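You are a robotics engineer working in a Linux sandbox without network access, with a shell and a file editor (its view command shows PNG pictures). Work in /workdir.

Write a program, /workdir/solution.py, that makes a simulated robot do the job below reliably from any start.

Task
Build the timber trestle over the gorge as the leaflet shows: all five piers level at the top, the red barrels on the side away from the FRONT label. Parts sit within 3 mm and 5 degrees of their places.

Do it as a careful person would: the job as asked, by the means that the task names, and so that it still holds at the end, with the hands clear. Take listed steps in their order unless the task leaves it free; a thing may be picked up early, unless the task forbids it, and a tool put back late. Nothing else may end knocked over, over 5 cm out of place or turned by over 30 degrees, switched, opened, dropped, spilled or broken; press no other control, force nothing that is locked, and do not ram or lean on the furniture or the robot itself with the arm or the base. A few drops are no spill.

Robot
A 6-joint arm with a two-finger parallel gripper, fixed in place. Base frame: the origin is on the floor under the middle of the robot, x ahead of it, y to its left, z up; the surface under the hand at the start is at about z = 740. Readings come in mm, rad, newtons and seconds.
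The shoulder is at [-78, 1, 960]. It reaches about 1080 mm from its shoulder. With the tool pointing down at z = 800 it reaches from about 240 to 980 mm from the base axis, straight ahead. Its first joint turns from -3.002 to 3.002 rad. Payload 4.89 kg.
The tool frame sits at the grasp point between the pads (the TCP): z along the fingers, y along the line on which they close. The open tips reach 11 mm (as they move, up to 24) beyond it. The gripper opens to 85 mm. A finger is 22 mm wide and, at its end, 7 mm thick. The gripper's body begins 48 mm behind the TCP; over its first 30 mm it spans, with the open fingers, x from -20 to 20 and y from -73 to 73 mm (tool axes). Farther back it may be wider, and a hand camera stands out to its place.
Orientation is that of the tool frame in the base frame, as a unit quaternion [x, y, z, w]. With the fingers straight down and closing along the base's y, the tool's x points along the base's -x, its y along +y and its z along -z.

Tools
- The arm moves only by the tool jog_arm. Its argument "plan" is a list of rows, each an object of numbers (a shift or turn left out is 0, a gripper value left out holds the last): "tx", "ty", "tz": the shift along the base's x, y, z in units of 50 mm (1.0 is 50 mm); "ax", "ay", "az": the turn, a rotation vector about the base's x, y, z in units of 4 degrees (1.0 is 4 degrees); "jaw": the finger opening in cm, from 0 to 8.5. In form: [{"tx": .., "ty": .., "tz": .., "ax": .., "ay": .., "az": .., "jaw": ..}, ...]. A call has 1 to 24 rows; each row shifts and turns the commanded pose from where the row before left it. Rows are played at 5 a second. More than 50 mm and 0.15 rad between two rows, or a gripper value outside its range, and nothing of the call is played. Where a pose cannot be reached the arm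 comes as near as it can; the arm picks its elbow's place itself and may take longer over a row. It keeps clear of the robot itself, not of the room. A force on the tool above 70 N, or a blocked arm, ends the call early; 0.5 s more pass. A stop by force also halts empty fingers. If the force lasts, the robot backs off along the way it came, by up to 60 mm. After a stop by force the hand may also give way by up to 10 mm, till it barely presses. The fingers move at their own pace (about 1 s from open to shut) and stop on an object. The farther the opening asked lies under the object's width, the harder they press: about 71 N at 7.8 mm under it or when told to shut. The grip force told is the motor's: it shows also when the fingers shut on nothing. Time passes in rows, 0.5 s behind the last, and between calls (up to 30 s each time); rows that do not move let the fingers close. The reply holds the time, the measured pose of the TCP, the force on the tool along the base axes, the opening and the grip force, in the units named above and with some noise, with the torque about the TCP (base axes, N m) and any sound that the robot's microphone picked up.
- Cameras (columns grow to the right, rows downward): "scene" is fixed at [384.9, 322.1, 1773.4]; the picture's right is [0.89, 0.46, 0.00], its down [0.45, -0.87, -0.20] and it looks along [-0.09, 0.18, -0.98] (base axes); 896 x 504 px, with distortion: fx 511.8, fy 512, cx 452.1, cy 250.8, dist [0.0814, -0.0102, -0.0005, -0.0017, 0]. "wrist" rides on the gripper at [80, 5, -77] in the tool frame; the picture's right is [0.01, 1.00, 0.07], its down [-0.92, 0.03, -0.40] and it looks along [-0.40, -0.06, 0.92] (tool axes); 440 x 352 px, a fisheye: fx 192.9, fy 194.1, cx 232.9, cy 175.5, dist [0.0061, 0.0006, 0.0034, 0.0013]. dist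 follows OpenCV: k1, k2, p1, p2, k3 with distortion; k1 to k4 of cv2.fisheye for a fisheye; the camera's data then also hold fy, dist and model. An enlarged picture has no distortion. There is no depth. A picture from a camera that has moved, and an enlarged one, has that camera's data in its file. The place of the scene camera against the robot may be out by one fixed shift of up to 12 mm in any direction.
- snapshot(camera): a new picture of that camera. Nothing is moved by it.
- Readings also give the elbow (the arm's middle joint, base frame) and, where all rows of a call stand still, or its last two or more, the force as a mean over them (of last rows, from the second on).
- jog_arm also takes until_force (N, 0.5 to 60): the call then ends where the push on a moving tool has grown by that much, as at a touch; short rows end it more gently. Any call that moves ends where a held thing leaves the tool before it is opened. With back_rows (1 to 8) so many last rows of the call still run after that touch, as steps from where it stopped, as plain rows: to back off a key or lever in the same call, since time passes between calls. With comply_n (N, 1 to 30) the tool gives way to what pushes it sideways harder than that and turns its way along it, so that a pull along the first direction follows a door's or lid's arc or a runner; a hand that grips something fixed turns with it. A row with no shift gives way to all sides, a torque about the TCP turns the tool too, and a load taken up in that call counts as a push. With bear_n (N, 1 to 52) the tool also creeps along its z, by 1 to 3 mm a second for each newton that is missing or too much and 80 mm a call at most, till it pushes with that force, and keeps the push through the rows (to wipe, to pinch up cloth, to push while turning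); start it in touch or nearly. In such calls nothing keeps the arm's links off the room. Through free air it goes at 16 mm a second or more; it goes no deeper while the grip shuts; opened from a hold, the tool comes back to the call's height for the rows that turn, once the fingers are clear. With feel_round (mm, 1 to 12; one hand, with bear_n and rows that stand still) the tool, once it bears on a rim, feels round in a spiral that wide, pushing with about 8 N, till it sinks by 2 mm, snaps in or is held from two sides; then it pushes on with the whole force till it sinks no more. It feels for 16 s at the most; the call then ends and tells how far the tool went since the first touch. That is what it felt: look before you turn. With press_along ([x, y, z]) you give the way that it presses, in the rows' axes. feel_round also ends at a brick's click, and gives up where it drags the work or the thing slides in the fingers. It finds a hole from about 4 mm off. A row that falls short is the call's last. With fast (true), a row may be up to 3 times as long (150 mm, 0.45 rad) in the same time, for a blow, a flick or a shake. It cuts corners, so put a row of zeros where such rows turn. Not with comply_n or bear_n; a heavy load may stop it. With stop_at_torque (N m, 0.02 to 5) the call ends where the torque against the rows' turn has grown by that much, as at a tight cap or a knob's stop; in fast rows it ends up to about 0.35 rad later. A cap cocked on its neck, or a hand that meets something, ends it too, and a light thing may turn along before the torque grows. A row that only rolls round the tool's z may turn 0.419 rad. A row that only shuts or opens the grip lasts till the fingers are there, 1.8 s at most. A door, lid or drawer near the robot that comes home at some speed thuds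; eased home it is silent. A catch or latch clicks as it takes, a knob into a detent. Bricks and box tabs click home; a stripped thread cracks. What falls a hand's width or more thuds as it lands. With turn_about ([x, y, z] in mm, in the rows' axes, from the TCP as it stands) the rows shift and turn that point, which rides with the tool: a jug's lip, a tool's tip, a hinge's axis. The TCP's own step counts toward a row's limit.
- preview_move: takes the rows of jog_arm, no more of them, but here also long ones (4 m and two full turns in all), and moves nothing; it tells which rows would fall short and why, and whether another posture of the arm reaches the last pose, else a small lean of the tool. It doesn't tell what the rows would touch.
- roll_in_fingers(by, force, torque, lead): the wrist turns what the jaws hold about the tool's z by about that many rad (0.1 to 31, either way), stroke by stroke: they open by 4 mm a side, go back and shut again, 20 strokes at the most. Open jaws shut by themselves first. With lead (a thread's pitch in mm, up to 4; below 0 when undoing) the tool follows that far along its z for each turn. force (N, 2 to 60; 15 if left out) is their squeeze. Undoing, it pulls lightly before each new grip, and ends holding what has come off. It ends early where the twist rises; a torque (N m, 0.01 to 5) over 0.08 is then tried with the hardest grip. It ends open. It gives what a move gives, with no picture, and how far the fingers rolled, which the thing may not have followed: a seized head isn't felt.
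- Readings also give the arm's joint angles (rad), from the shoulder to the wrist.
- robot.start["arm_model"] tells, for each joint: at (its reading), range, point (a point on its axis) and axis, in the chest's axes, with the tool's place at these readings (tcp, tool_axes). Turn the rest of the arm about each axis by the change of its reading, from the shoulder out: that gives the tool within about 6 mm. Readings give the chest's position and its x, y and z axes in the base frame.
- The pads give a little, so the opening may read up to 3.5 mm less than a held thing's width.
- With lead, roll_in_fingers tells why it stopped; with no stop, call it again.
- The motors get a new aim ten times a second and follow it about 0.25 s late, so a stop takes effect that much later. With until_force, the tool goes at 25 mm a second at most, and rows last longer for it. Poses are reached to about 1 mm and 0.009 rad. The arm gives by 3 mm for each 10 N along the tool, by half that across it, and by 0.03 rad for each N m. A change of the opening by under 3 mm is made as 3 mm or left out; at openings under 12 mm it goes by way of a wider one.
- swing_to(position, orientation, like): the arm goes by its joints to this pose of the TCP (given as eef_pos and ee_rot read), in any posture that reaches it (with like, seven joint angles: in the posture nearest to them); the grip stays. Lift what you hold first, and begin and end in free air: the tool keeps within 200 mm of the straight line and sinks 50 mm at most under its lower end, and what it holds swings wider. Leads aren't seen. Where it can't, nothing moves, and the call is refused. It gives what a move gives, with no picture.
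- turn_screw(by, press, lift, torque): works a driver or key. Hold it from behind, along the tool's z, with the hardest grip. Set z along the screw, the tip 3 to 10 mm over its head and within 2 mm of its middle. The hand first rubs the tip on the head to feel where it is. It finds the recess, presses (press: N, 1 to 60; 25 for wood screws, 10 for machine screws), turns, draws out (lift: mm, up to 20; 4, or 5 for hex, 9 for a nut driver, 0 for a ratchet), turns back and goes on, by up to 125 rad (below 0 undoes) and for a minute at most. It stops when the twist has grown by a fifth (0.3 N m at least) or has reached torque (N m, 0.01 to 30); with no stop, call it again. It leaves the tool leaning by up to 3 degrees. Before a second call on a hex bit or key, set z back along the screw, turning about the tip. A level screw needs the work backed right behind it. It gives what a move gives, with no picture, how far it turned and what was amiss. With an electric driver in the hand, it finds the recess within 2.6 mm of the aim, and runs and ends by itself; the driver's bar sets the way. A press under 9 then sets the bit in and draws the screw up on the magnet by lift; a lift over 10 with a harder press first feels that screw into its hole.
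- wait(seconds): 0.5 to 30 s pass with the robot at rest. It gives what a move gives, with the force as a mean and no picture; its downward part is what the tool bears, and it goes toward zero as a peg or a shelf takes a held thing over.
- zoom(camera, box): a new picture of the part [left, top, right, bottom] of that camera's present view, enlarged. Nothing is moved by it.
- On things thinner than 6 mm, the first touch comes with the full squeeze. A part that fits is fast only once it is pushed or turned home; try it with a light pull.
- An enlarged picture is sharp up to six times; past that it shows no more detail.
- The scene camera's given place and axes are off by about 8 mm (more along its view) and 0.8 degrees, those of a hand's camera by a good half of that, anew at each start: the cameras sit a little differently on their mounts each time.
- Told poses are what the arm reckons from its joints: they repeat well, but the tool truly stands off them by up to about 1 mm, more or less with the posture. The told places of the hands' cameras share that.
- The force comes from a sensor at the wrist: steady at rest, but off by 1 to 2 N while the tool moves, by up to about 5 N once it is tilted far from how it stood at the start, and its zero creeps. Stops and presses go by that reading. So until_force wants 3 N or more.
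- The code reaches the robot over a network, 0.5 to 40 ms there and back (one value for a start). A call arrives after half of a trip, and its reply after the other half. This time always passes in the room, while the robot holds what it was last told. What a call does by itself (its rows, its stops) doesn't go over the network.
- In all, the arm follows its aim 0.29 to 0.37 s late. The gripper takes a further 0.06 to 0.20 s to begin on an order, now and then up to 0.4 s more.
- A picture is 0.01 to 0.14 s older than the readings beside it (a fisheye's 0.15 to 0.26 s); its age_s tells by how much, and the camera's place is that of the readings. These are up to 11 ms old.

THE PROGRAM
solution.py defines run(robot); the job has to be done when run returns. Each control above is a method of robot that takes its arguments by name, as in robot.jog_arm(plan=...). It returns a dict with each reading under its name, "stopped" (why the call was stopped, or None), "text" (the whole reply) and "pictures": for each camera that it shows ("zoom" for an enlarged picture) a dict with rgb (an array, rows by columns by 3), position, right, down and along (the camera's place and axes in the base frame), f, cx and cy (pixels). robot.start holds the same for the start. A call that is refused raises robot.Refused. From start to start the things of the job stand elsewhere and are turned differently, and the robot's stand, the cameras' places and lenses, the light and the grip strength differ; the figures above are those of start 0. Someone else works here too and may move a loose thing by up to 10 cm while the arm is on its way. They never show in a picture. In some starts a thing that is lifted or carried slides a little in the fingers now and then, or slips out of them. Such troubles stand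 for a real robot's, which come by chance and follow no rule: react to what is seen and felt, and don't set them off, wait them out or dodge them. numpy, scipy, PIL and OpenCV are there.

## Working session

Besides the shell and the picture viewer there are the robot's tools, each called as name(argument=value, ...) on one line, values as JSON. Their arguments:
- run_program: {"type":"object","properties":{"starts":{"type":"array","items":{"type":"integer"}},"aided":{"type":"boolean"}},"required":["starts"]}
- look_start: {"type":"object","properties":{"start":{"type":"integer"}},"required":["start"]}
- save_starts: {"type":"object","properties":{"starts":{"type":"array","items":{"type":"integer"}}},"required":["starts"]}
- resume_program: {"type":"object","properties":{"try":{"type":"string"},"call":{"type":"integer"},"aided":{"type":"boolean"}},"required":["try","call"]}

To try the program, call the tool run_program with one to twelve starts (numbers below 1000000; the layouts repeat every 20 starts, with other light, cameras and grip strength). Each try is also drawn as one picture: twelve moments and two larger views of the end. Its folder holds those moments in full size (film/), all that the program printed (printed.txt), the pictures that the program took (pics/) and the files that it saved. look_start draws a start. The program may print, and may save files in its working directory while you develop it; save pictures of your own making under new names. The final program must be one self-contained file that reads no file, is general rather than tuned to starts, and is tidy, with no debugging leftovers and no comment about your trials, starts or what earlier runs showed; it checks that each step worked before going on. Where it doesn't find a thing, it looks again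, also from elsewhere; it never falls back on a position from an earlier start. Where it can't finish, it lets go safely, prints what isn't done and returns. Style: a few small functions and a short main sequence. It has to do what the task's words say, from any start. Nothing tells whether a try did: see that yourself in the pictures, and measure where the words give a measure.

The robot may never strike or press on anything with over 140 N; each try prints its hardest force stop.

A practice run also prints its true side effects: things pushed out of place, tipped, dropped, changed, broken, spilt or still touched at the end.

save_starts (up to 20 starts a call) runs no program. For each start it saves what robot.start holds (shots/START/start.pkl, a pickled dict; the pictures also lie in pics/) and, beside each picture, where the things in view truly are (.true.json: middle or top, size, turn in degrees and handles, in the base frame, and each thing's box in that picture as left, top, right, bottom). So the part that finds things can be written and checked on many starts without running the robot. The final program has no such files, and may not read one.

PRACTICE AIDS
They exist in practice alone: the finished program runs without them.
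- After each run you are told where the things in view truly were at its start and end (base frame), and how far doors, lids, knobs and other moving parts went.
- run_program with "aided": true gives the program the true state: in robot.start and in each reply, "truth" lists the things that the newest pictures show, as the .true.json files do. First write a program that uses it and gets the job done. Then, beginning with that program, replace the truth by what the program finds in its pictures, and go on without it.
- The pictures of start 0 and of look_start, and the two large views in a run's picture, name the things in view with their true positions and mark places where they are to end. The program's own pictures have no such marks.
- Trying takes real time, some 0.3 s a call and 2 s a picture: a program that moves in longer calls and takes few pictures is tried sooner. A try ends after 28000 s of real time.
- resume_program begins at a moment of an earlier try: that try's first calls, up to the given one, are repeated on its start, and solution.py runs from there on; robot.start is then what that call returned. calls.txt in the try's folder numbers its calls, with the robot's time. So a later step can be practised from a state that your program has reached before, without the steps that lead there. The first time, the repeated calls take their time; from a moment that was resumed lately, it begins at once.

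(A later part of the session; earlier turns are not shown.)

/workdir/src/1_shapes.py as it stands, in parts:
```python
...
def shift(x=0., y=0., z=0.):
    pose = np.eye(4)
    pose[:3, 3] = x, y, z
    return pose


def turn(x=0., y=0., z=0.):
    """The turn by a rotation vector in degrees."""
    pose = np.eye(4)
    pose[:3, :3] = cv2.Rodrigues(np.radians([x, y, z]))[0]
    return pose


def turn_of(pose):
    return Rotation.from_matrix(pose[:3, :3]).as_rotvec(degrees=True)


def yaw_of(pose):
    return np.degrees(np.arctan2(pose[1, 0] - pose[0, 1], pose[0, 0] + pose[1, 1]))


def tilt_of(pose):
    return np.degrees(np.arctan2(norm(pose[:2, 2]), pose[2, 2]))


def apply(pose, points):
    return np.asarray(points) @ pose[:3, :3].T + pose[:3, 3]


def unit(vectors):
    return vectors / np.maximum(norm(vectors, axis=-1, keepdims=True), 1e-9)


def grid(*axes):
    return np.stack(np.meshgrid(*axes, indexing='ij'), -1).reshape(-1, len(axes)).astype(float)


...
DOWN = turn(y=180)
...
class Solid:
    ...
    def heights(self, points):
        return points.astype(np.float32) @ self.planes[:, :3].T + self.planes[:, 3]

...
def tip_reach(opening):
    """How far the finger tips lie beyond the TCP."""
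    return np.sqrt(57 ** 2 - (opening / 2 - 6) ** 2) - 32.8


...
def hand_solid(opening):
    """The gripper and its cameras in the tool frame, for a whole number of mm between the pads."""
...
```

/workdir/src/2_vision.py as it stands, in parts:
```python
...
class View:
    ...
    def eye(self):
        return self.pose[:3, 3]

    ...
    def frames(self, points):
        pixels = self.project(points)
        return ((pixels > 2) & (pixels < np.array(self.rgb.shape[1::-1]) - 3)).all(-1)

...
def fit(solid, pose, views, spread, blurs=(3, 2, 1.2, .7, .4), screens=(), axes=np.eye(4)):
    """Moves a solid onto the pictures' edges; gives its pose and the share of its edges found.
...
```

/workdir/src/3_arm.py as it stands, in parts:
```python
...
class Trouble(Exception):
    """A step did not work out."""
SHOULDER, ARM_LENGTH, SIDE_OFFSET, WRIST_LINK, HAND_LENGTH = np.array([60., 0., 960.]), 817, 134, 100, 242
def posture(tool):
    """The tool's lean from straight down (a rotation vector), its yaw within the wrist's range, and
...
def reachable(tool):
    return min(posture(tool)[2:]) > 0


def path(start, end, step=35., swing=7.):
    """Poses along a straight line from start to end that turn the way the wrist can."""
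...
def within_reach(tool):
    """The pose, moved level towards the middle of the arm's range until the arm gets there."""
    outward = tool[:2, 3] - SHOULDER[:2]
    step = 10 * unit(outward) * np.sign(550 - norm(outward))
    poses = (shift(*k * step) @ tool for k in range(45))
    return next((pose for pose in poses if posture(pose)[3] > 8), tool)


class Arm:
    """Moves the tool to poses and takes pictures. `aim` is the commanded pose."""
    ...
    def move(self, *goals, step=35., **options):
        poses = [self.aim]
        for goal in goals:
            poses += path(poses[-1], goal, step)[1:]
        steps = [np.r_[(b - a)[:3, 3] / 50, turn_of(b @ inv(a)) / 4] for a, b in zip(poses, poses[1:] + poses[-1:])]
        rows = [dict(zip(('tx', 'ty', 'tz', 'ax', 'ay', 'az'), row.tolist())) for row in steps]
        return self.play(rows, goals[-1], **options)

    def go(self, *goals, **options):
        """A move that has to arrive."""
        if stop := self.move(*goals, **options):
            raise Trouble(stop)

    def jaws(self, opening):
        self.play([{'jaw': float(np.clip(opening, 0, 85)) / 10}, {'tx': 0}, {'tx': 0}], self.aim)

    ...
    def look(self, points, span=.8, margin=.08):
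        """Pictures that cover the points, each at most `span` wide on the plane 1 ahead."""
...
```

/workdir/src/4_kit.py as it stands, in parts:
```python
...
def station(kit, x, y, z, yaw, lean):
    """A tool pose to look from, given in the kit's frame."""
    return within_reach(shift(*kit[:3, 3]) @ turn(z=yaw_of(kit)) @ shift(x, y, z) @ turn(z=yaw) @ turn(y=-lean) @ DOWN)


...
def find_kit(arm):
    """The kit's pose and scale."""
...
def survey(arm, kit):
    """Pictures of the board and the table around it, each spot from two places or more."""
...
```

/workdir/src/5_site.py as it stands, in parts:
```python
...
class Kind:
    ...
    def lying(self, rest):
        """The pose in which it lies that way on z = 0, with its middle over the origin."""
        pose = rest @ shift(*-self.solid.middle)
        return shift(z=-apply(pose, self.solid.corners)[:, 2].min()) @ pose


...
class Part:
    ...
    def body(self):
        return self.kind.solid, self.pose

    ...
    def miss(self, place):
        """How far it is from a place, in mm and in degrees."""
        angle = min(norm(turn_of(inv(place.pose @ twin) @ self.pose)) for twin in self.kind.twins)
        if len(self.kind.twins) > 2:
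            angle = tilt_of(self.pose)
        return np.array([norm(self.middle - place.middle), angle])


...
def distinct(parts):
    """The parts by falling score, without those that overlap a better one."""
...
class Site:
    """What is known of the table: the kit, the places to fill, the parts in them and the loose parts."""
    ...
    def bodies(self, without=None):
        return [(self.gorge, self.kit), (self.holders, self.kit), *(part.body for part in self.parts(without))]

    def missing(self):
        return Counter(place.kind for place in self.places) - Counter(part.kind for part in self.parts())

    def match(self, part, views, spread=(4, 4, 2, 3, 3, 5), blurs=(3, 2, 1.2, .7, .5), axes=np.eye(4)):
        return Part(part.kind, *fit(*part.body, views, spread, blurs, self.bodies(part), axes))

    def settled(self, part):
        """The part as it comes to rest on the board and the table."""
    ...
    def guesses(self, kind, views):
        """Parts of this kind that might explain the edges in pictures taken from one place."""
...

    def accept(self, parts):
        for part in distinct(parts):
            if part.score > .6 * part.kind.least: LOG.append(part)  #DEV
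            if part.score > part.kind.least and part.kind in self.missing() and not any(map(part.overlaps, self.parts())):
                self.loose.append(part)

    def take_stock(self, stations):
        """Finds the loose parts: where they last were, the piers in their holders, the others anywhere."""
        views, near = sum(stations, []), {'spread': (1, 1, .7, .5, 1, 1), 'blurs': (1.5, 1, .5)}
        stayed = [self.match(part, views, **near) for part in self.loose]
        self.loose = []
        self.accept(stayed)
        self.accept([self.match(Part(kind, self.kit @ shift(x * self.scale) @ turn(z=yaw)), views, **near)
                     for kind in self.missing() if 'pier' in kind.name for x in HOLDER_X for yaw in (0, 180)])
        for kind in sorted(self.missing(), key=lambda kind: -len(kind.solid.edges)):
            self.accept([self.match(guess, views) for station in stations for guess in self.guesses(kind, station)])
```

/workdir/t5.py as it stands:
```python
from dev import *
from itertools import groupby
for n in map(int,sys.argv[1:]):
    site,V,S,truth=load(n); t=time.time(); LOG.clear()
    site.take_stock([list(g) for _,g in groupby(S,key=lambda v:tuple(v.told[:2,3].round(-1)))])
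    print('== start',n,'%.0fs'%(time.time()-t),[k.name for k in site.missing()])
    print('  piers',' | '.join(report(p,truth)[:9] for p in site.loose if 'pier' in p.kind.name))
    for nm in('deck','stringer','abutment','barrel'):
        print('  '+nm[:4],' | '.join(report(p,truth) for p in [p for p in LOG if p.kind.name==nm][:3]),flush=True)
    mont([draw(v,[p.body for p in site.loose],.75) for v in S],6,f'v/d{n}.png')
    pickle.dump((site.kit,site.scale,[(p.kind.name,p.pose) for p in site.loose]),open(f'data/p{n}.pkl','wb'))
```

```bash
cd /workdir && mkdir -p new && cat > new/6_plan.py <<'E'


# ---------------------------------------------------------------- planning

BALL = 62 * unit(grid((-1, 0, 1), (-1, 0, 1), (-1, 0)))


class Room:
    """The heights of everything around the kit but one part, in mm squares."""

    def __init__(self, site, without=None, leaflet=True):
        self.site, self.back = site, shift(800, 600) @ inv(site.kit)
        self.heights = np.full((1200, 1600), site.table, np.float32)
        pieces = [apply(self.back @ pose, piece) for solid, pose in ((site.board, site.kit), *site.bodies(without))
                  for piece in solid.pieces]
        for piece in sorted(pieces, key=lambda piece: piece[:, 2].max()):
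            cv2.fillConvexPoly(self.heights, cv2.convexHull(piece[:, :2].round().astype(np.int32)), piece[:, 2].max())
        if leaflet:    # it leans back somewhere behind the board
            self.heights[700:, 455:1145] = np.minimum(2 * np.arange(500), 265)[:, None]
        self.widened = lru_cache(None)(lambda margin: cv2.dilate(self.heights, np.ones((2 * margin + 1,) * 2)))

    def gap(self, points, margin):
        """How far the points are above whatever lies within `margin` to their sides."""
        x, y, z = apply(self.back, points).T
        return (z - self.widened(margin)[y.round().clip(0, 1199).astype(int), x.round().clip(0, 1599).astype(int)]).min()

    def hand_gap(self, tool, opening, margin, load=np.zeros((0, 3))):
        joints = (wrist_joints(tool)[0][:, None] + BALL).reshape(-1, 3)
        return self.gap(np.vstack([apply(tool, hand_solid(round(opening)).points), apply(tool, load), joints]), margin)

    def free_spots(self):
        """A few places on the board, easy to reach and far from everything."""
        room = cv2.distanceTransform((abs(self.heights) < .5).astype(np.uint8), cv2.DIST_L2, 3)[::10, ::10]
        spots = apply(inv(self.back), grid(np.arange(0, 1600, 10), np.arange(0, 1200, 10), (0,)))
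        merit = room.T.ravel() - abs(norm(spots - SHOULDER, axis=1) - 620) / 10
        for _ in range(3):
            best = spots[merit.argmax()]
            merit[norm(spots - best, axis=1) < 130] = -np.inf
            yield shift(*best) @ turn(z=yaw_of(self.site.kit))


@dataclass(eq=False)
class Grasp:
    pose: np.ndarray    # of the tool, in the part's frame
    width: float
    cost: float


@lru_cache(None)
def grasps_of(kind):
    grasps = []
    for (point, axis, width, cost), side, angle, back in product(kind.grips, (1, -1), range(0, 360, 10), (0, 3, 6, 9)):
        ahead = apply(turn(*angle * axis), X if axis[2] else -Z)
        pose = shift(*point + ahead * (6.5 - back - tip_reach(width)))
        pose[:3, :3] = np.transpose([np.cross(side * axis, ahead), side * axis, ahead])
        grasps.append(Grasp(pose, width, cost + back / 2))
    return grasps


def way_out(tool, distance):
    """The tool moved up by about that distance, in the plane of its pads."""
    return shift(*distance * unit(Z - tool[2, 1] * tool[:3, 1])) @ tool


def jaw_room(room, tool, width):
    """By how much the jaws can be open beyond a part's width at this pose; 0 if the hand cannot go there."""
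    if reachable(tool) and reachable(way_out(tool, 30)):
        for extra, margin in ((14, 5), (10, 2), (5, 1)):
            if width + extra < 85 and min(room.hand_gap(tool, opening, margin) for opening in (width + extra, width)) > 1.5:
                return extra
    return 0


def effort(room, pose, grasp):
    """How awkward it is to hold a part that lies in this pose."""
    tool = pose @ grasp.pose
    lean = tilt_of(tool @ DOWN)
    if lean > 66 or abs(tool[2, 1]) > .6 or not (extra := jaw_room(room, tool, grasp.width)):
        return np.inf
    camera_behind = tool[:3, 0] @ room.site.kit[:3, 1]
    return lean / 10 + 12 / extra + .3 * camera_behind + 6 / (posture(tool)[2] + 2)


def plan(room, part, place):
    """A grasp and the pose to bring the part to: its place, or else a stop from which that is nearer."""
    kind, grasps = part.kind, grasps_of(part.kind)

    def efforts(pose, among=np.zeros(len(grasps))):
        return np.array([effort(room, pose, grasp) if cost < np.inf else np.inf for grasp, cost in zip(grasps, among)])

    own = np.array([grasp.cost for grasp in grasps])
    pick, put = own + efforts(part.pose), np.array([efforts(place.pose @ twin) for twin in kind.twins])
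    twin, best = np.unravel_index((pick + put).argmin(), put.shape)
    if pick[best] + put[twin, best] < np.inf:
        return grasps[best], place.pose @ kind.twins[twin]
    choices = []
    for spot, yaw, rest in product(room.free_spots(), range(0, 360, 45), kind.rests):
        stop = spot @ turn(z=yaw) @ kind.lying(rest)
        if room.gap(apply(stop, kind.solid.points), 5) > -.5 and (there := pick + efforts(stop, pick)).min() < np.inf:
            onward = (own + efforts(stop, put.min(0)) + put.min(0)).min()
            if onward < np.inf or tilt_of(stop) < tilt_of(part.pose) - 30:
                choices.append((there.min() + min(onward, 100), grasps[there.argmin()], stop))
    if not choices:
        raise Trouble('the hand cannot get at it')
    return min(choices, key=lambda choice: choice[0])[1:]
E
cat > new/7_work.py <<'E'


# ---------------------------------------------------------------- handling

def travel(arm, room, goal, load=np.zeros((0, 3))):
    """Goes up, across above everything, and down to the goal."""
    for height in np.arange(0, 420, 15) + min(arm.aim[2, 3], goal[2, 3]):
        ends = [within_reach(shift(z=max(height - pose[2, 3], 0)) @ pose) for pose in (arm.aim, goal)]
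        if all(room.hand_gap(pose, arm.opening, 12, load) > 12 for pose in path(*ends, step=20.)):
            break
    arm.go(*ends, goal, step=25. if len(load) else 35.)


def inspect(arm, site, part, tool):
    """Measures a part from two places above a tool pose, ending at the lower one."""
    room, views = Room(site), []
    side = np.sign((apply(site.kit, (0, -300, 0)) - tool[:3, 3]) @ tool[:3, 1])
    for pose in (shift(z=85) @ tool @ shift(y=60 * side), shift(z=50) @ tool):
        pose = within_reach(pose)
        travel(arm, room, within_reach(shift(z=max(15 - room.hand_gap(pose, arm.opening, 12), 0)) @ pose))
        views += arm.look(part.points)
    seen = site.match(part, views, (3, 3, 2, 3, 3, 3), (2.5, 1.5, 1, .6, .4, .4))
    note('inspect', views, [seen.body], 'score %.2f moved %s' % (seen.score, seen.miss(part).round(1)))  #DEV
    if seen.score < .85 * part.kind.least:
        raise Trouble('it is not where it was')
    part.pose = seen.pose


def pick_up(arm, site, part, place):
    """Takes a part; gives the grasp and the pose to bring it to."""
    room = Room(site, part)
    for _ in range(3):
        planned = Part(part.kind, part.pose)
        grasp, target = plan(room, part, place)
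        print('  plan: width %.1f cost %.1f lean %.0f -> %.0f, to place %s' % (grasp.width, grasp.cost, tilt_of(part.pose @ grasp.pose @ DOWN), tilt_of(target @ grasp.pose @ DOWN), Part(part.kind, target).miss(place).round()))  #DEV
        arm.jaws(grasp.width + jaw_room(room, part.pose @ grasp.pose, grasp.width))
        inspect(arm, site, part, part.pose @ grasp.pose)
        if (part.miss(planned) < (2.5, 4)).all():
            break
    tool = part.pose @ grasp.pose
    travel(arm, room, way_out(tool, 30))
    arm.home_in(way_out(tool, 30), 1.)
    if arm.move(tool, step=5., until_force=12):
        raise Trouble('the fingers met something')
    arm.jaws(grasp.width - 6.5)
    print('  width %.1f of %.1f, force %.0f' % (arm.opening, grasp.width, arm.reading['finger_force']))  #DEV
    if not -3.8 < arm.opening - grasp.width < 1.3:
        raise Trouble('the fingers did not shut on it')
    arm.go(way_out(tool, 30), step=10.)
    return grasp, target


def in_fingers(arm, site, part, held, views):
    """The part's pose in the tool's frame, given where it was last."""
    def measure(slide):
        middle = shift(z=tip_reach(arm.opening) - 7)
        part.pose = arm.tool @ middle @ slide @ inv(middle) @ held
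        return site.match(part, views, (3, .5, 3, 1, 4, 1), (2, 1.2, .7, .4, .25, .25), arm.tool)

    seen = measure(np.eye(4))
    if seen.score < part.kind.least or (seen.miss(part) > 2).any():
        slides = [shift(x, 0, z) @ turn(y=angle) for x, z, angle in product((-10, -5, 0, 5, 10), (-4, 0, 4), (-16, -8, 0, 8, 16))]
        seen = max(map(measure, slides), key=lambda match: match.score)
    part.pose = seen.pose
    d = inv(arm.tool) @ seen.pose  #DEV
    note('held', views, [seen.body], 'score %.2f slid %s %s' % (seen.score, (apply(d, part.kind.solid.middle) - apply(held, part.kind.solid.middle)).round(1), turn_of(d @ inv(held)).round(1)))  #DEV
    return inv(arm.tool) @ seen.pose


def seat_seen(site, part, target, views):
    """The target pose as these pictures show it, going by the pier or the gorge that bears it."""
    bearer = None
    if part.kind.name == 'barrel' and site.built:
        bearer = min(site.built.values(), key=lambda other: norm((other.pose - target)[:2, 3]))
    solid, pose = bearer.body if bearer else (site.gorge, site.kit)
    screens = [body for body in site.bodies() if body[1] is not pose or body[0] is not solid]
    found, support = fit(solid, pose, views, (1, 1, .5, .05, .05, .1), (1.5, 1, .6, .4), screens)
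    seen = found @ inv(pose) @ target
    note('seat', views, [(solid, found), part.body], 'support %.2f off %s' % (support, (seen - target)[:3, 3].round(1)))  #DEV
    return seen if support > .3 and norm((seen - target)[:3, 3]) < 3.5 else target


def set_down(arm, site, part, grasp, target):
    """Carries the held part to the target, lowers it until it sits, and lets go."""
    room, held, solid = Room(site, part), inv(grasp.pose), part.kind.solid
    held = in_fingers(arm, site, part, held, arm.look(apply(arm.tool @ held, solid.points)))
    above = shift(z=part.kind.depth + 4)
    travel(arm, room, shift(z=12) @ above @ target @ inv(held), apply(held, solid.points))
    for x, y in ((0, 0), (0, 0), (0, 1.3), (0, -1.3), (1.3, 0), (-1.3, 0)):
        views = arm.look(np.vstack([apply(arm.tool @ held, solid.points), apply(target, solid.points)]))
        held = in_fingers(arm, site, part, held, views)
        tool = seat_seen(site, part, target, views) @ shift(x, y) @ inv(held)
        arm.home_in(above @ tool, .4, apply(held, solid.corners))
        stop = arm.move(shift(z=-3.5) @ tool, step=3., until_force=8)
        print('  down: off', (arm.tool - tool)[:3, 3].round(1), turn_of(arm.tool @ inv(tool)).round(1), arm.reading['force'], stop)  #DEV
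        if arm.tool[2, 3] < tool[2, 3] + 1.8:
            arm.jaws(grasp.width + max(jaw_room(room, arm.tool, grasp.width), 5))
            part.pose = target
            return arm.go(way_out(arm.aim, 30), step=10.)
        arm.go(shift(z=4) @ above @ tool, step=10.)
    raise Trouble('it does not go into its seat')


def fill(arm, site, place):
    """Brings the nearest fitting part to a place or, where one grasp cannot do that, a step nearer."""
    parts = [part for part in site.loose if part.kind is place.kind]
    if not parts:
        raise Trouble('it was not found')
    part = min(parts, key=lambda part: norm(part.middle - place.middle))
    grasp, target = pick_up(arm, site, part, place)
    set_down(arm, site, part, grasp, target)
    inspect(arm, site, part, target @ grasp.pose)
    if (part.miss(place) < (2.2, 3.5)).all():
        site.loose.remove(part)
        site.built[place] = part


def run(robot):
    arm = Arm(robot)
    site = Site(*find_kit(arm))
    site.take_stock(survey(arm, site.kit))
    print('missing', site.missing())
    for place in site.places:
        for _ in range(4):
            print(place.kind.name, 'call', arm.calls, 't %.0f' % (time.time() - T0))  #DEV
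            try:
                fill(arm, site, place)
            except Trouble as trouble:
                print(f'{place.kind.name}: {trouble}')
                arm.jaws(arm.opening + 10)
                arm.move(within_reach(shift(z=100) @ arm.aim))
                site.take_stock(survey(arm, site.kit))
            if place in site.built:
                break
        else:
            break
    arm.move(within_reach(shift(z=200) @ arm.aim))
    arm.move(station(site.kit, -200, -300, 320, 90, 0))
E
cat > new/0_dev.py <<'E'
import time, pickle  #DEV
T0, NOTES = time.time(), []  #DEV
def note(tag, views, bodies, text):  #DEV
    NOTES.append(tag); n = len(NOTES); print('  [%d] %s %s' % (n, tag, text))  #DEV
    pickle.dump(dict(views=[dict(rgb=v.rgb, f=v.f, centre=v.centre, told=v.told, tool=v.screens[0][1], opening=v.opening) for v in views], trim=views[0].trim if views else None, bodies=[(s.pieces[:len(s.shown)], s.pieces[len(s.shown):], p) for s, p in bodies]), open('n%03d.pkl' % n, 'wb'))  #DEV
E
cat o1.txt o2.txt
```

```text
== start 0 69s []
  piers 0.51 d=1  | 0.50 d=2  | 0.47 d=1  | 0.42 d=1  | 0.39 d=2 
  deck 0.66 d=2 yaw-0 tilt 0/0 | 0.65 d=2 yaw-0 tilt 1/0
  stri 0.65 d=3 yaw+0 tilt 11/0 | 0.64 d=2 yaw+0 tilt 8/0 | 0.43 d=242 yaw+4 tilt 17/0
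  abut 0.60 d=2 yaw+180 tilt 10/10 | 0.57 d=3 yaw+180 tilt 0/0 | 0.37 d=127 yaw+115 tilt 87/0
  barr 0.85 d=2 yaw-11 tilt 0/0 | 0.83 d=2 yaw-4 tilt 0/0
== start 1 68s []
  piers 0.46 d=2  | 0.45 d=1  | 0.44 d=1  | 0.40 d=1  | 0.39 d=1 
  deck 0.63 d=1 yaw-0 tilt 1/0 | 0.59 d=1 yaw+0 tilt 0/0
  stri 0.70 d=2 yaw+1 tilt 3/0 | 0.68 d=1 yaw-1 tilt 5/0 | 0.44 d=14 yaw+3 tilt 7/0
  abut 0.59 d=1 yaw+180 tilt 0/0 | 0.52 d=1 yaw-77 tilt 90/90 | 0.30 d=79 yaw+13 tilt 86/0
  barr 0.81 d=1 yaw-1 tilt 0/0 | 0.80 d=2 yaw-13 tilt 1/0
== start 2 68s []
  piers 0.44 d=2  | 0.42 d=2  | 0.42 d=1  | 0.36 d=1  | 0.32 d=1 
  deck 0.59 d=2 yaw+0 tilt 1/0 | 0.58 d=1 yaw-0 tilt 1/0
  stri 0.66 d=1 yaw-0 tilt 2/0 | 0.64 d=2 yaw-0 tilt 12/0 | 0.52 d=620 yaw-88 tilt 11/0
  abut 0.51 d=2 yaw+180 tilt 0/0 | 0.50 d=1 yaw+180 tilt 11/11 | 0.30 d=60 yaw+104 tilt 87/0
  barr 0.77 d=2 yaw-12 tilt 1/0 | 0.68 d=1 yaw+9 tilt 1/0
== start 3 74s []
  piers 0.47 d=1  | 0.44 d=2  | 0.43 d=1  | 0.40 d=1  | 0.36 d=1 
  deck 0.63 d=1 yaw-1 tilt 11/12 | 0.57 d=10 yaw-0 tilt 0/0
  stri 0.69 d=1 yaw-0 tilt 3/0 | 0.66 d=1 yaw-0 tilt 1/0 | 0.65 d=603 yaw-90 tilt 14/0
  abut 0.57 d=1 yaw-180 tilt 0/0 | 0.57 d=1 yaw+180 tilt 0/0 | 0.30 d=408 yaw+71 tilt 91/0
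  barr 0.88 d=1 yaw-8 tilt 0/0 | 0.76 d=1 yaw+6 tilt 2/0
== start 4 62s []
  piers 0.48 d=1  | 0.45 d=0  | 0.44 d=1  | 0.43 d=1  | 0.36 d=1 
  deck 0.64 d=1 yaw+0 tilt 0/0 | 0.55 d=1 yaw-0 tilt 5/5
  stri 0.66 d=1 yaw+0 tilt 0/0 | 0.59 d=1 yaw+0 tilt 11/12 | 0.47 d=403 yaw+81 tilt 13/12
  abut 0.62 d=1 yaw-180 tilt 0/0 | 0.50 d=1 yaw+180 tilt 11/11 | 0.31 d=276 yaw+177 tilt 92/0
  barr 0.87 d=1 yaw+3 tilt 0/0 | 0.79 d=1 yaw+6 tilt 1/0
== start 5 66s []
  piers 0.47 d=1  | 0.45 d=1  | 0.41 d=1  | 0.38 d=1  | 0.34 d=2 
  deck 0.63 d=1 yaw-0 tilt 0/0 | 0.63 d=2 yaw-0 tilt 1/0
  stri 0.63 d=1 yaw+0 tilt 2/0 | 0.63 d=2 yaw-0 tilt 3/0 | 0.48 d=305 yaw-3 tilt 25/0
  abut 0.62 d=1 yaw+180 tilt 0/0 | 0.56 d=1 yaw+180 tilt 1/0 | 0.38 d=258 yaw+76 tilt 91/0
  barr 0.81 d=1 yaw-11 tilt 1/0 | 0.78 d=1 yaw-6 tilt 1/0
== start 6 74s []
  piers 0.43 d=1  | 0.41 d=1  | 0.39 d=1  | 0.38 d=1  | 0.37 d=1 
  deck 0.66 d=1 yaw+0 tilt 1/0 | 0.53 d=1 yaw+0 tilt 11/11
  stri 0.71 d=1 yaw+0 tilt 1/0 | 0.63 d=1 yaw-0 tilt 4/0 | 0.48 d=285 yaw+6 tilt 25/0
  abut 0.57 d=1 yaw-180 tilt 0/0 | 0.53 d=1 yaw+180 tilt 1/0 | 0.38 d=174 yaw-140 tilt 92/0
  barr 0.83 d=1 yaw-8 tilt 1/0 | 0.82 d=1 yaw-6 tilt 1/0
== start 7 72s []
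  piers 0.51 d=1  | 0.50 d=1  | 0.46 d=0  | 0.41 d=0  | 0.40 d=1 
  deck 0.66 d=0 yaw-0 tilt 0/0 | 0.61 d=1 yaw-0 tilt 0/0
  stri 0.68 d=1 yaw-0 tilt 3/0 | 0.63 d=2 yaw-0 tilt 9/0 | 0.49 d=610 yaw+83 tilt 21/0
  abut 0.61 d=1 yaw+180 tilt 0/0 | 0.59 d=1 yaw-180 tilt 12/12 | 0.26 d=181 yaw-57 tilt 90/0
  barr 0.89 d=1 yaw-5 tilt 0/0 | 0.83 d=1 yaw+3 tilt 0/0
== start 10 76s []
  piers 0.41 d=1  | 0.39 d=1  | 0.39 d=1  | 0.37 d=1  | 0.32 d=0 
  deck 0.62 d=1 yaw-0 tilt 0/0 | 0.61 d=1 yaw-0 tilt 0/0 | 0.27 d=127 yaw+1 tilt 2/0
  stri 0.70 d=1 yaw+0 tilt 0/0 | 0.67 d=1 yaw-0 tilt 0/0 | 0.35 d=270 yaw+1 tilt 6/0
  abut 0.51 d=1 yaw+180 tilt 0/0 | 0.44 d=1 yaw+180 tilt 0/0 | 0.34 d=174 yaw-156 tilt 87/0
  barr 0.83 d=1 yaw+3 tilt 1/0 | 0.75 d=1 yaw-3 tilt 0/0
== start 11 71s []
  piers 0.43 d=2  | 0.43 d=1  | 0.43 d=1  | 0.41 d=1  | 0.35 d=1 
  deck 0.68 d=0 yaw+0 tilt 1/0 | 0.67 d=1 yaw+0 tilt 1/0
  stri 0.74 d=1 yaw-0 tilt 0/0 | 0.72 d=1 yaw+0 tilt 0/0 | 0.41 d=224 yaw+0 tilt 1/0
  abut 0.61 d=1 yaw+180 tilt 0/0 | 0.55 d=1 yaw-180 tilt 0/0 | 0.31 d=194 yaw+142 tilt 91/0
  barr 0.85 d=1 yaw-8 tilt 0/0 | 0.76 d=1 yaw-8 tilt 0/0
== start 12 77s []
  piers 0.48 d=2  | 0.46 d=3  | 0.45 d=1  | 0.38 d=2  | 0.38 d=2 
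  deck 0.65 d=2 yaw-0 tilt 1/0 | 0.61 d=2 yaw+0 tilt 0/0
  stri 0.66 d=3 yaw-0 tilt 2/0 | 0.65 d=2 yaw-0 tilt 1/0 | 0.50 d=590 yaw+85 tilt 10/0
  abut 0.56 d=1 yaw+180 tilt 0/0 | 0.50 d=2 yaw+180 tilt 0/0 | 0.37 d=427 yaw+153 tilt 96/0
  barr 0.84 d=2 yaw+4 tilt 1/0 | 0.74 d=2 yaw-2 tilt 1/0
== start 13 72s []
  piers 0.44 d=1  | 0.44 d=1  | 0.40 d=1  | 0.39 d=1  | 0.36 d=0 
  deck 0.67 d=1 yaw-1 tilt 1/0 | 0.61 d=1 yaw-0 tilt 5/6
  stri 0.67 d=1 yaw+0 tilt 1/0 | 0.63 d=1 yaw-0 tilt 3/0 | 0.41 d=241 yaw-4 tilt 4/0
  abut 0.54 d=1 yaw-180 tilt 0/0 | 0.53 d=1 yaw-180 tilt 0/0 | 0.38 d=385 yaw-115 tilt 92/0
  barr 0.87 d=1 yaw-3 tilt 1/0 | 0.82 d=1 yaw+2 tilt 1/0
== start 14 75s []
  piers 0.52 d=2  | 0.52 d=2  | 0.49 d=3  | 0.43 d=3  | 0.39 d=3 
  deck 0.65 d=2 yaw+0 tilt 0/0 | 0.61 d=3 yaw+0 tilt 1/0
  stri 0.68 d=2 yaw+0 tilt 1/0 | 0.67 d=4 yaw+0 tilt 12/0 | 0.46 d=252 yaw+3 tilt 21/0
  abut 0.65 d=2 yaw-180 tilt 0/0 | 0.62 d=2 yaw+180 tilt 0/0 | 0.34 d=455 yaw-126 tilt 89/0
  barr 0.86 d=2 yaw+11 tilt 0/0 | 0.76 d=3 yaw+11 tilt 0/0
== start 15 71s []
  piers 0.42 d=0  | 0.41 d=1  | 0.37 d=1  | 0.31 d=1  | 0.31 d=1 
  deck 0.61 d=1 yaw+0 tilt 4/4 | 0.55 d=1 yaw-0 tilt 1/0
  stri 0.62 d=2 yaw+0 tilt 11/0 | 0.61 d=1 yaw-1 tilt 2/0 | 0.47 d=264 yaw+8 tilt 23/0
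  abut 0.54 d=1 yaw+180 tilt 0/0 | 0.47 d=0 yaw-179 tilt 1/0 | 0.36 d=137 yaw+147 tilt 93/0
  barr 0.85 d=1 yaw-2 tilt 0/0 | 0.72 d=1 yaw+13 tilt 1/0
== start 16 74s []
  piers 0.44 d=1  | 0.41 d=1  | 0.37 d=0  | 0.33 d=1  | 0.32 d=1 
  deck 0.63 d=0 yaw-0 tilt 1/0 | 0.61 d=1 yaw+0 tilt 2/0
  stri 0.66 d=1 yaw+0 tilt 5/0 | 0.52 d=20 yaw+0 tilt 1/0 | 0.50 d=243 yaw-2 tilt 23/0
  abut 0.54 d=0 yaw+180 tilt 0/0 | 0.47 d=1 yaw+180 tilt 1/0 | 0.27 d=347 yaw+15 tilt 92/0
  barr 0.86 d=1 yaw+5 tilt 1/0 | 0.81 d=1 yaw+6 tilt 1/0
== start 17 72s []
  piers 0.43 d=2  | 0.42 d=1  | 0.40 d=2  | 0.39 d=2  | 0.36 d=2 
  deck 0.69 d=1 yaw+0 tilt 0/0 | 0.65 d=2 yaw-0 tilt 1/0
  stri 0.76 d=1 yaw+0 tilt 1/0 | 0.73 d=2 yaw-0 tilt 1/0 | 0.48 d=594 yaw-85 tilt 18/0
  abut 0.66 d=2 yaw+2 tilt 88/90 | 0.63 d=1 yaw+180 tilt 0/0 | 0.41 d=156 yaw+175 tilt 81/0
  barr 0.87 d=1 yaw-11 tilt 0/0 | 0.84 d=1 yaw-5 tilt 1/0
```

```bash
cd /workdir && sleep 100; tail -12 o1.txt; tail -12 o2.txt; python3 - <<'E'
s=open('src/5_site.py').read()
s=s.replace('''    def accept(self, parts):''','''    def polished(self, part, stations):
        """A rough match slid along its length to where it fits best. It scores less if it does not rest
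        on the board or the table, or is not seen whole from two places."""
        views = sum(stations, [])
        slid = [self.match(Part(part.kind, part.pose @ shift(x)), views) for x in range(-27, 28, 9)]
        free = max(slid, key=lambda match: match.score)
        resting = self.match(self.settled(free), views, (2, 2, .5, .3, .3, 1), (1.5, 1, .5))
        part = resting if resting.score > .8 * free.score else Part(part.kind, free.pose, .8 * free.score)
        sightings = sum(np.any([view.frames(part.points) for view in station], 0) for station in stations)
        return Part(part.kind, part.pose, part.score * np.minimum(sightings / 2, 1).mean())

    def accept(self, parts):''')
s=s.replace('''            self.accept([self.match(guess, views) for station in stations for guess in self.guesses(kind, station)])''',
'''            rough = distinct(self.match(guess, views) for station in stations for guess in self.guesses(kind, station))
            self.accept([self.polished(part, stations) for part in rough[:6]])''')
open('src/5_site.py','w').write(s)
E
export OMP_NUM_THREADS=1 OPENBLAS_NUM_THREADS=1; (python3 -m cProfile -s tottime t5.py 3 | head -40 > o1.txt & python3 t5.py 16 > o2.txt; wait); cat o1.txt o2.txt
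```

```text
== start 8 71s []
  piers 0.46 d=1  | 0.45 d=1  | 0.45 d=1  | 0.41 d=1  | 0.37 d=2 
  deck 0.60 d=1 yaw-0 tilt 0/0 | 0.60 d=1 yaw+0 tilt 8/8
  stri 0.71 d=1 yaw-0 tilt 0/0 | 0.71 d=1 yaw+0 tilt 1/0 | 0.46 d=587 yaw-78 tilt 12/0
  abut 0.57 d=1 yaw-180 tilt 0/0 | 0.55 d=1 yaw+180 tilt 0/0 | 0.36 d=153 yaw-55 tilt 88/0
  barr 0.87 d=1 yaw-14 tilt 0/0 | 0.84 d=1 yaw-9 tilt 1/0
== start 9 71s []
  piers 0.48 d=0  | 0.42 d=1  | 0.41 d=1  | 0.37 d=1  | 0.34 d=2 
  deck 0.65 d=1 yaw+0 tilt 0/0 | 0.58 d=1 yaw-0 tilt 1/0
  stri 0.66 d=3 yaw+0 tilt 1/0 | 0.56 d=2 yaw-0 tilt 8/0 | 0.43 d=345 yaw-89 tilt 4/0
  abut 0.56 d=1 yaw+180 tilt 11/11 | 0.54 d=1 yaw-180 tilt 12/12 | 0.35 d=205 yaw+151 tilt 93/12
  barr 0.82 d=1 yaw-7 tilt 0/0 | 0.78 d=1 yaw-1 tilt 2/0
== start 17 72s []
  piers 0.43 d=2  | 0.42 d=1  | 0.40 d=2  | 0.39 d=2  | 0.36 d=2 
  deck 0.69 d=1 yaw+0 tilt 0/0 | 0.65 d=2 yaw-0 tilt 1/0
  stri 0.76 d=1 yaw+0 tilt 1/0 | 0.73 d=2 yaw-0 tilt 1/0 | 0.48 d=594 yaw-85 tilt 18/0
  abut 0.66 d=2 yaw+2 tilt 88/90 | 0.63 d=1 yaw+180 tilt 0/0 | 0.41 d=156 yaw+175 tilt 81/0
  barr 0.87 d=1 yaw-11 tilt 0/0 | 0.84 d=1 yaw-5 tilt 1/0
== start 18 67s []
  piers 0.46 d=0  | 0.44 d=1  | 0.40 d=1  | 0.40 d=0  | 0.36 d=0 
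  deck 0.64 d=0 yaw+0 tilt 9/9 | 0.61 d=0 yaw+0 tilt 0/0
  stri 0.69 d=1 yaw+0 tilt 3/0 | 0.60 d=1 yaw-0 tilt 1/0 | 0.53 d=317 yaw+0 tilt 11/0
  abut 0.61 d=1 yaw-180 tilt 0/0 | 0.58 d=1 yaw+179 tilt 0/0 | 0.27 d=58 yaw+49 tilt 88/0
  barr 0.87 d=1 yaw+14 tilt 1/0 | 0.80 d=0 yaw+8 tilt 0/0
== start 3 155s []
  piers 0.47 d=1  | 0.44 d=2  | 0.43 d=1  | 0.40 d=1  | 0.36 d=1 
  deck 0.54 d=2 yaw-1 tilt 8/12 | 0.49 d=1 yaw-0 tilt 0/0
  stri 0.67 d=0 yaw-0 tilt 0/0 | 0.65 d=1 yaw-0 tilt 0/0 | 0.47 d=271 yaw-10 tilt 0/0
  abut 0.56 d=1 yaw-180 tilt 0/0 | 0.56 d=1 yaw+180 tilt 0/0 | 0.28 d=408 yaw+65 tilt 90/0
  barr 0.87 d=1 yaw-8 tilt 0/0 | 0.73 d=1 yaw+6 tilt 0/0
         92449572 function calls (90613128 primitive calls) in 177.067 seconds

   Ordered by: internal time

   ncalls  tottime  percall  cumtime  percall filename:lineno(function)
   107625   21.370    0.000   21.370    0.000 {method 'reduceat' of 'numpy.ufunc' objects}
    109/3   18.074    0.166   14.602    4.867 _highs_wrapper.py:306(check_option)
  2502328   17.381    0.000   17.381    0.000 {method 'reduce' of 'numpy.ufunc' objects}
    52560   10.991    0.000  125.349    0.002 <string>:324(edges_near)
    53746    8.815    0.000   34.075    0.001 <string>:88(hides)
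   623148    7.857    0.000   26.916    0.000 numeric.py:1556(cross)
       54    7.336    0.136   10.041    0.186 <string>:414(search)
  3739696    6.826    0.000   10.512    0.000 numeric.py:1420(normalize_axis_tuple)
    57960    5.867    0.000   91.917    0.002 <string>:308(sees)
   954416    5.297    0.000    5.424    0.000 <string>:48(apply)
  1333885    4.664    0.000   12.224    0.000 _linalg.py:2623(norm)
  1869848    4.598    0.000   17.187    0.000 numeric.py:1482(moveaxis)
      463    4.584    0.010  137.557    0.297 <string>:352(fit)
   759224    4.242    0.000    9.344    0.000 _linalg.py:557(inv)
    14795    3.171    0.000    3.171    0.000 <string>:265(edge_energy)
   169611    3.114    0.000    7.325    0.000 <string>:300(project)
   735829    2.865    0.000   10.088    0.000 <string>:52(unit)
    15698    2.814    0.000    2.814    0.000 {remap}
    53879    2.344    0.000    2.416    0.000 <string>:82(heights)
  1592386    2.033    0.000    2.033    0.000 <string>:283(pose)
     2016    2.013    0.001    2.013    0.001 {warpAffine}
  2204636    1.384    0.000    1.384    0.000 {method 'astype' of 'numpy.ndarray' objects}
13362555/13361240    1.355    0.000    1.355    0.000 {built-in method builtins.len}
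   111000    1.339    0.000    8.472    0.000 <string>:304(frames)
  7479392    1.239    0.000    1.863    0.000 numeric.py:1469(<genexpr>)
    13643    1.164    0.000    1.164    0.000 {method 'argpartition' of 'numpy.ndarray' objects}
  5349389    0.975    0.000    0.977    0.000 {built-in method builtins.isinstance}
  5658205    0.956    0.000    0.956    0.000 {built-in method numpy.lib.array_utils.normalize_axis_index}
     1428    0.931    0.001    0.931    0.001 {GaussianBlur}
== start 16 132s []
  piers 0.44 d=1  | 0.41 d=1  | 0.37 d=0  | 0.33 d=1  | 0.32 d=1 
  deck 0.57 d=1 yaw-0 tilt 7/0 | 0.56 d=1 yaw+0 tilt 7/0
  stri 0.66 d=1 yaw+0 tilt 0/0 | 0.59 d=1 yaw+0 tilt 0/0 | 0.39 d=245 yaw-2 tilt 29/0
  abut 0.54 d=0 yaw+180 tilt 0/0 | 0.47 d=0 yaw+180 tilt 0/0 | 0.26 d=353 yaw+49 tilt 96/0
  barr 0.85 d=1 yaw+5 tilt 0/0 | 0.78 d=1 yaw+6 tilt 0/0
== start 19 128s []
  piers 0.47 d=1  | 0.46 d=1  | 0.41 d=1  | 0.37 d=1  | 0.40 d=1 
  deck 0.62 d=1 yaw+0 tilt 1/0 | 0.62 d=1 yaw+0 tilt 1/0
  stri 0.60 d=1 yaw+0 tilt 9/0 | 0.60 d=1 yaw-0 tilt 10/0 | 0.45 d=252 yaw+8 tilt 24/0
  abut 0.58 d=0 yaw-180 tilt 0/0 | 0.52 d=1 yaw+180 tilt 1/0 | 0.31 d=290 yaw+5 tilt 91/0
  barr 0.86 d=1 yaw+13 tilt 1/0 | 0.82 d=1 yaw-12 tilt 1/0
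```

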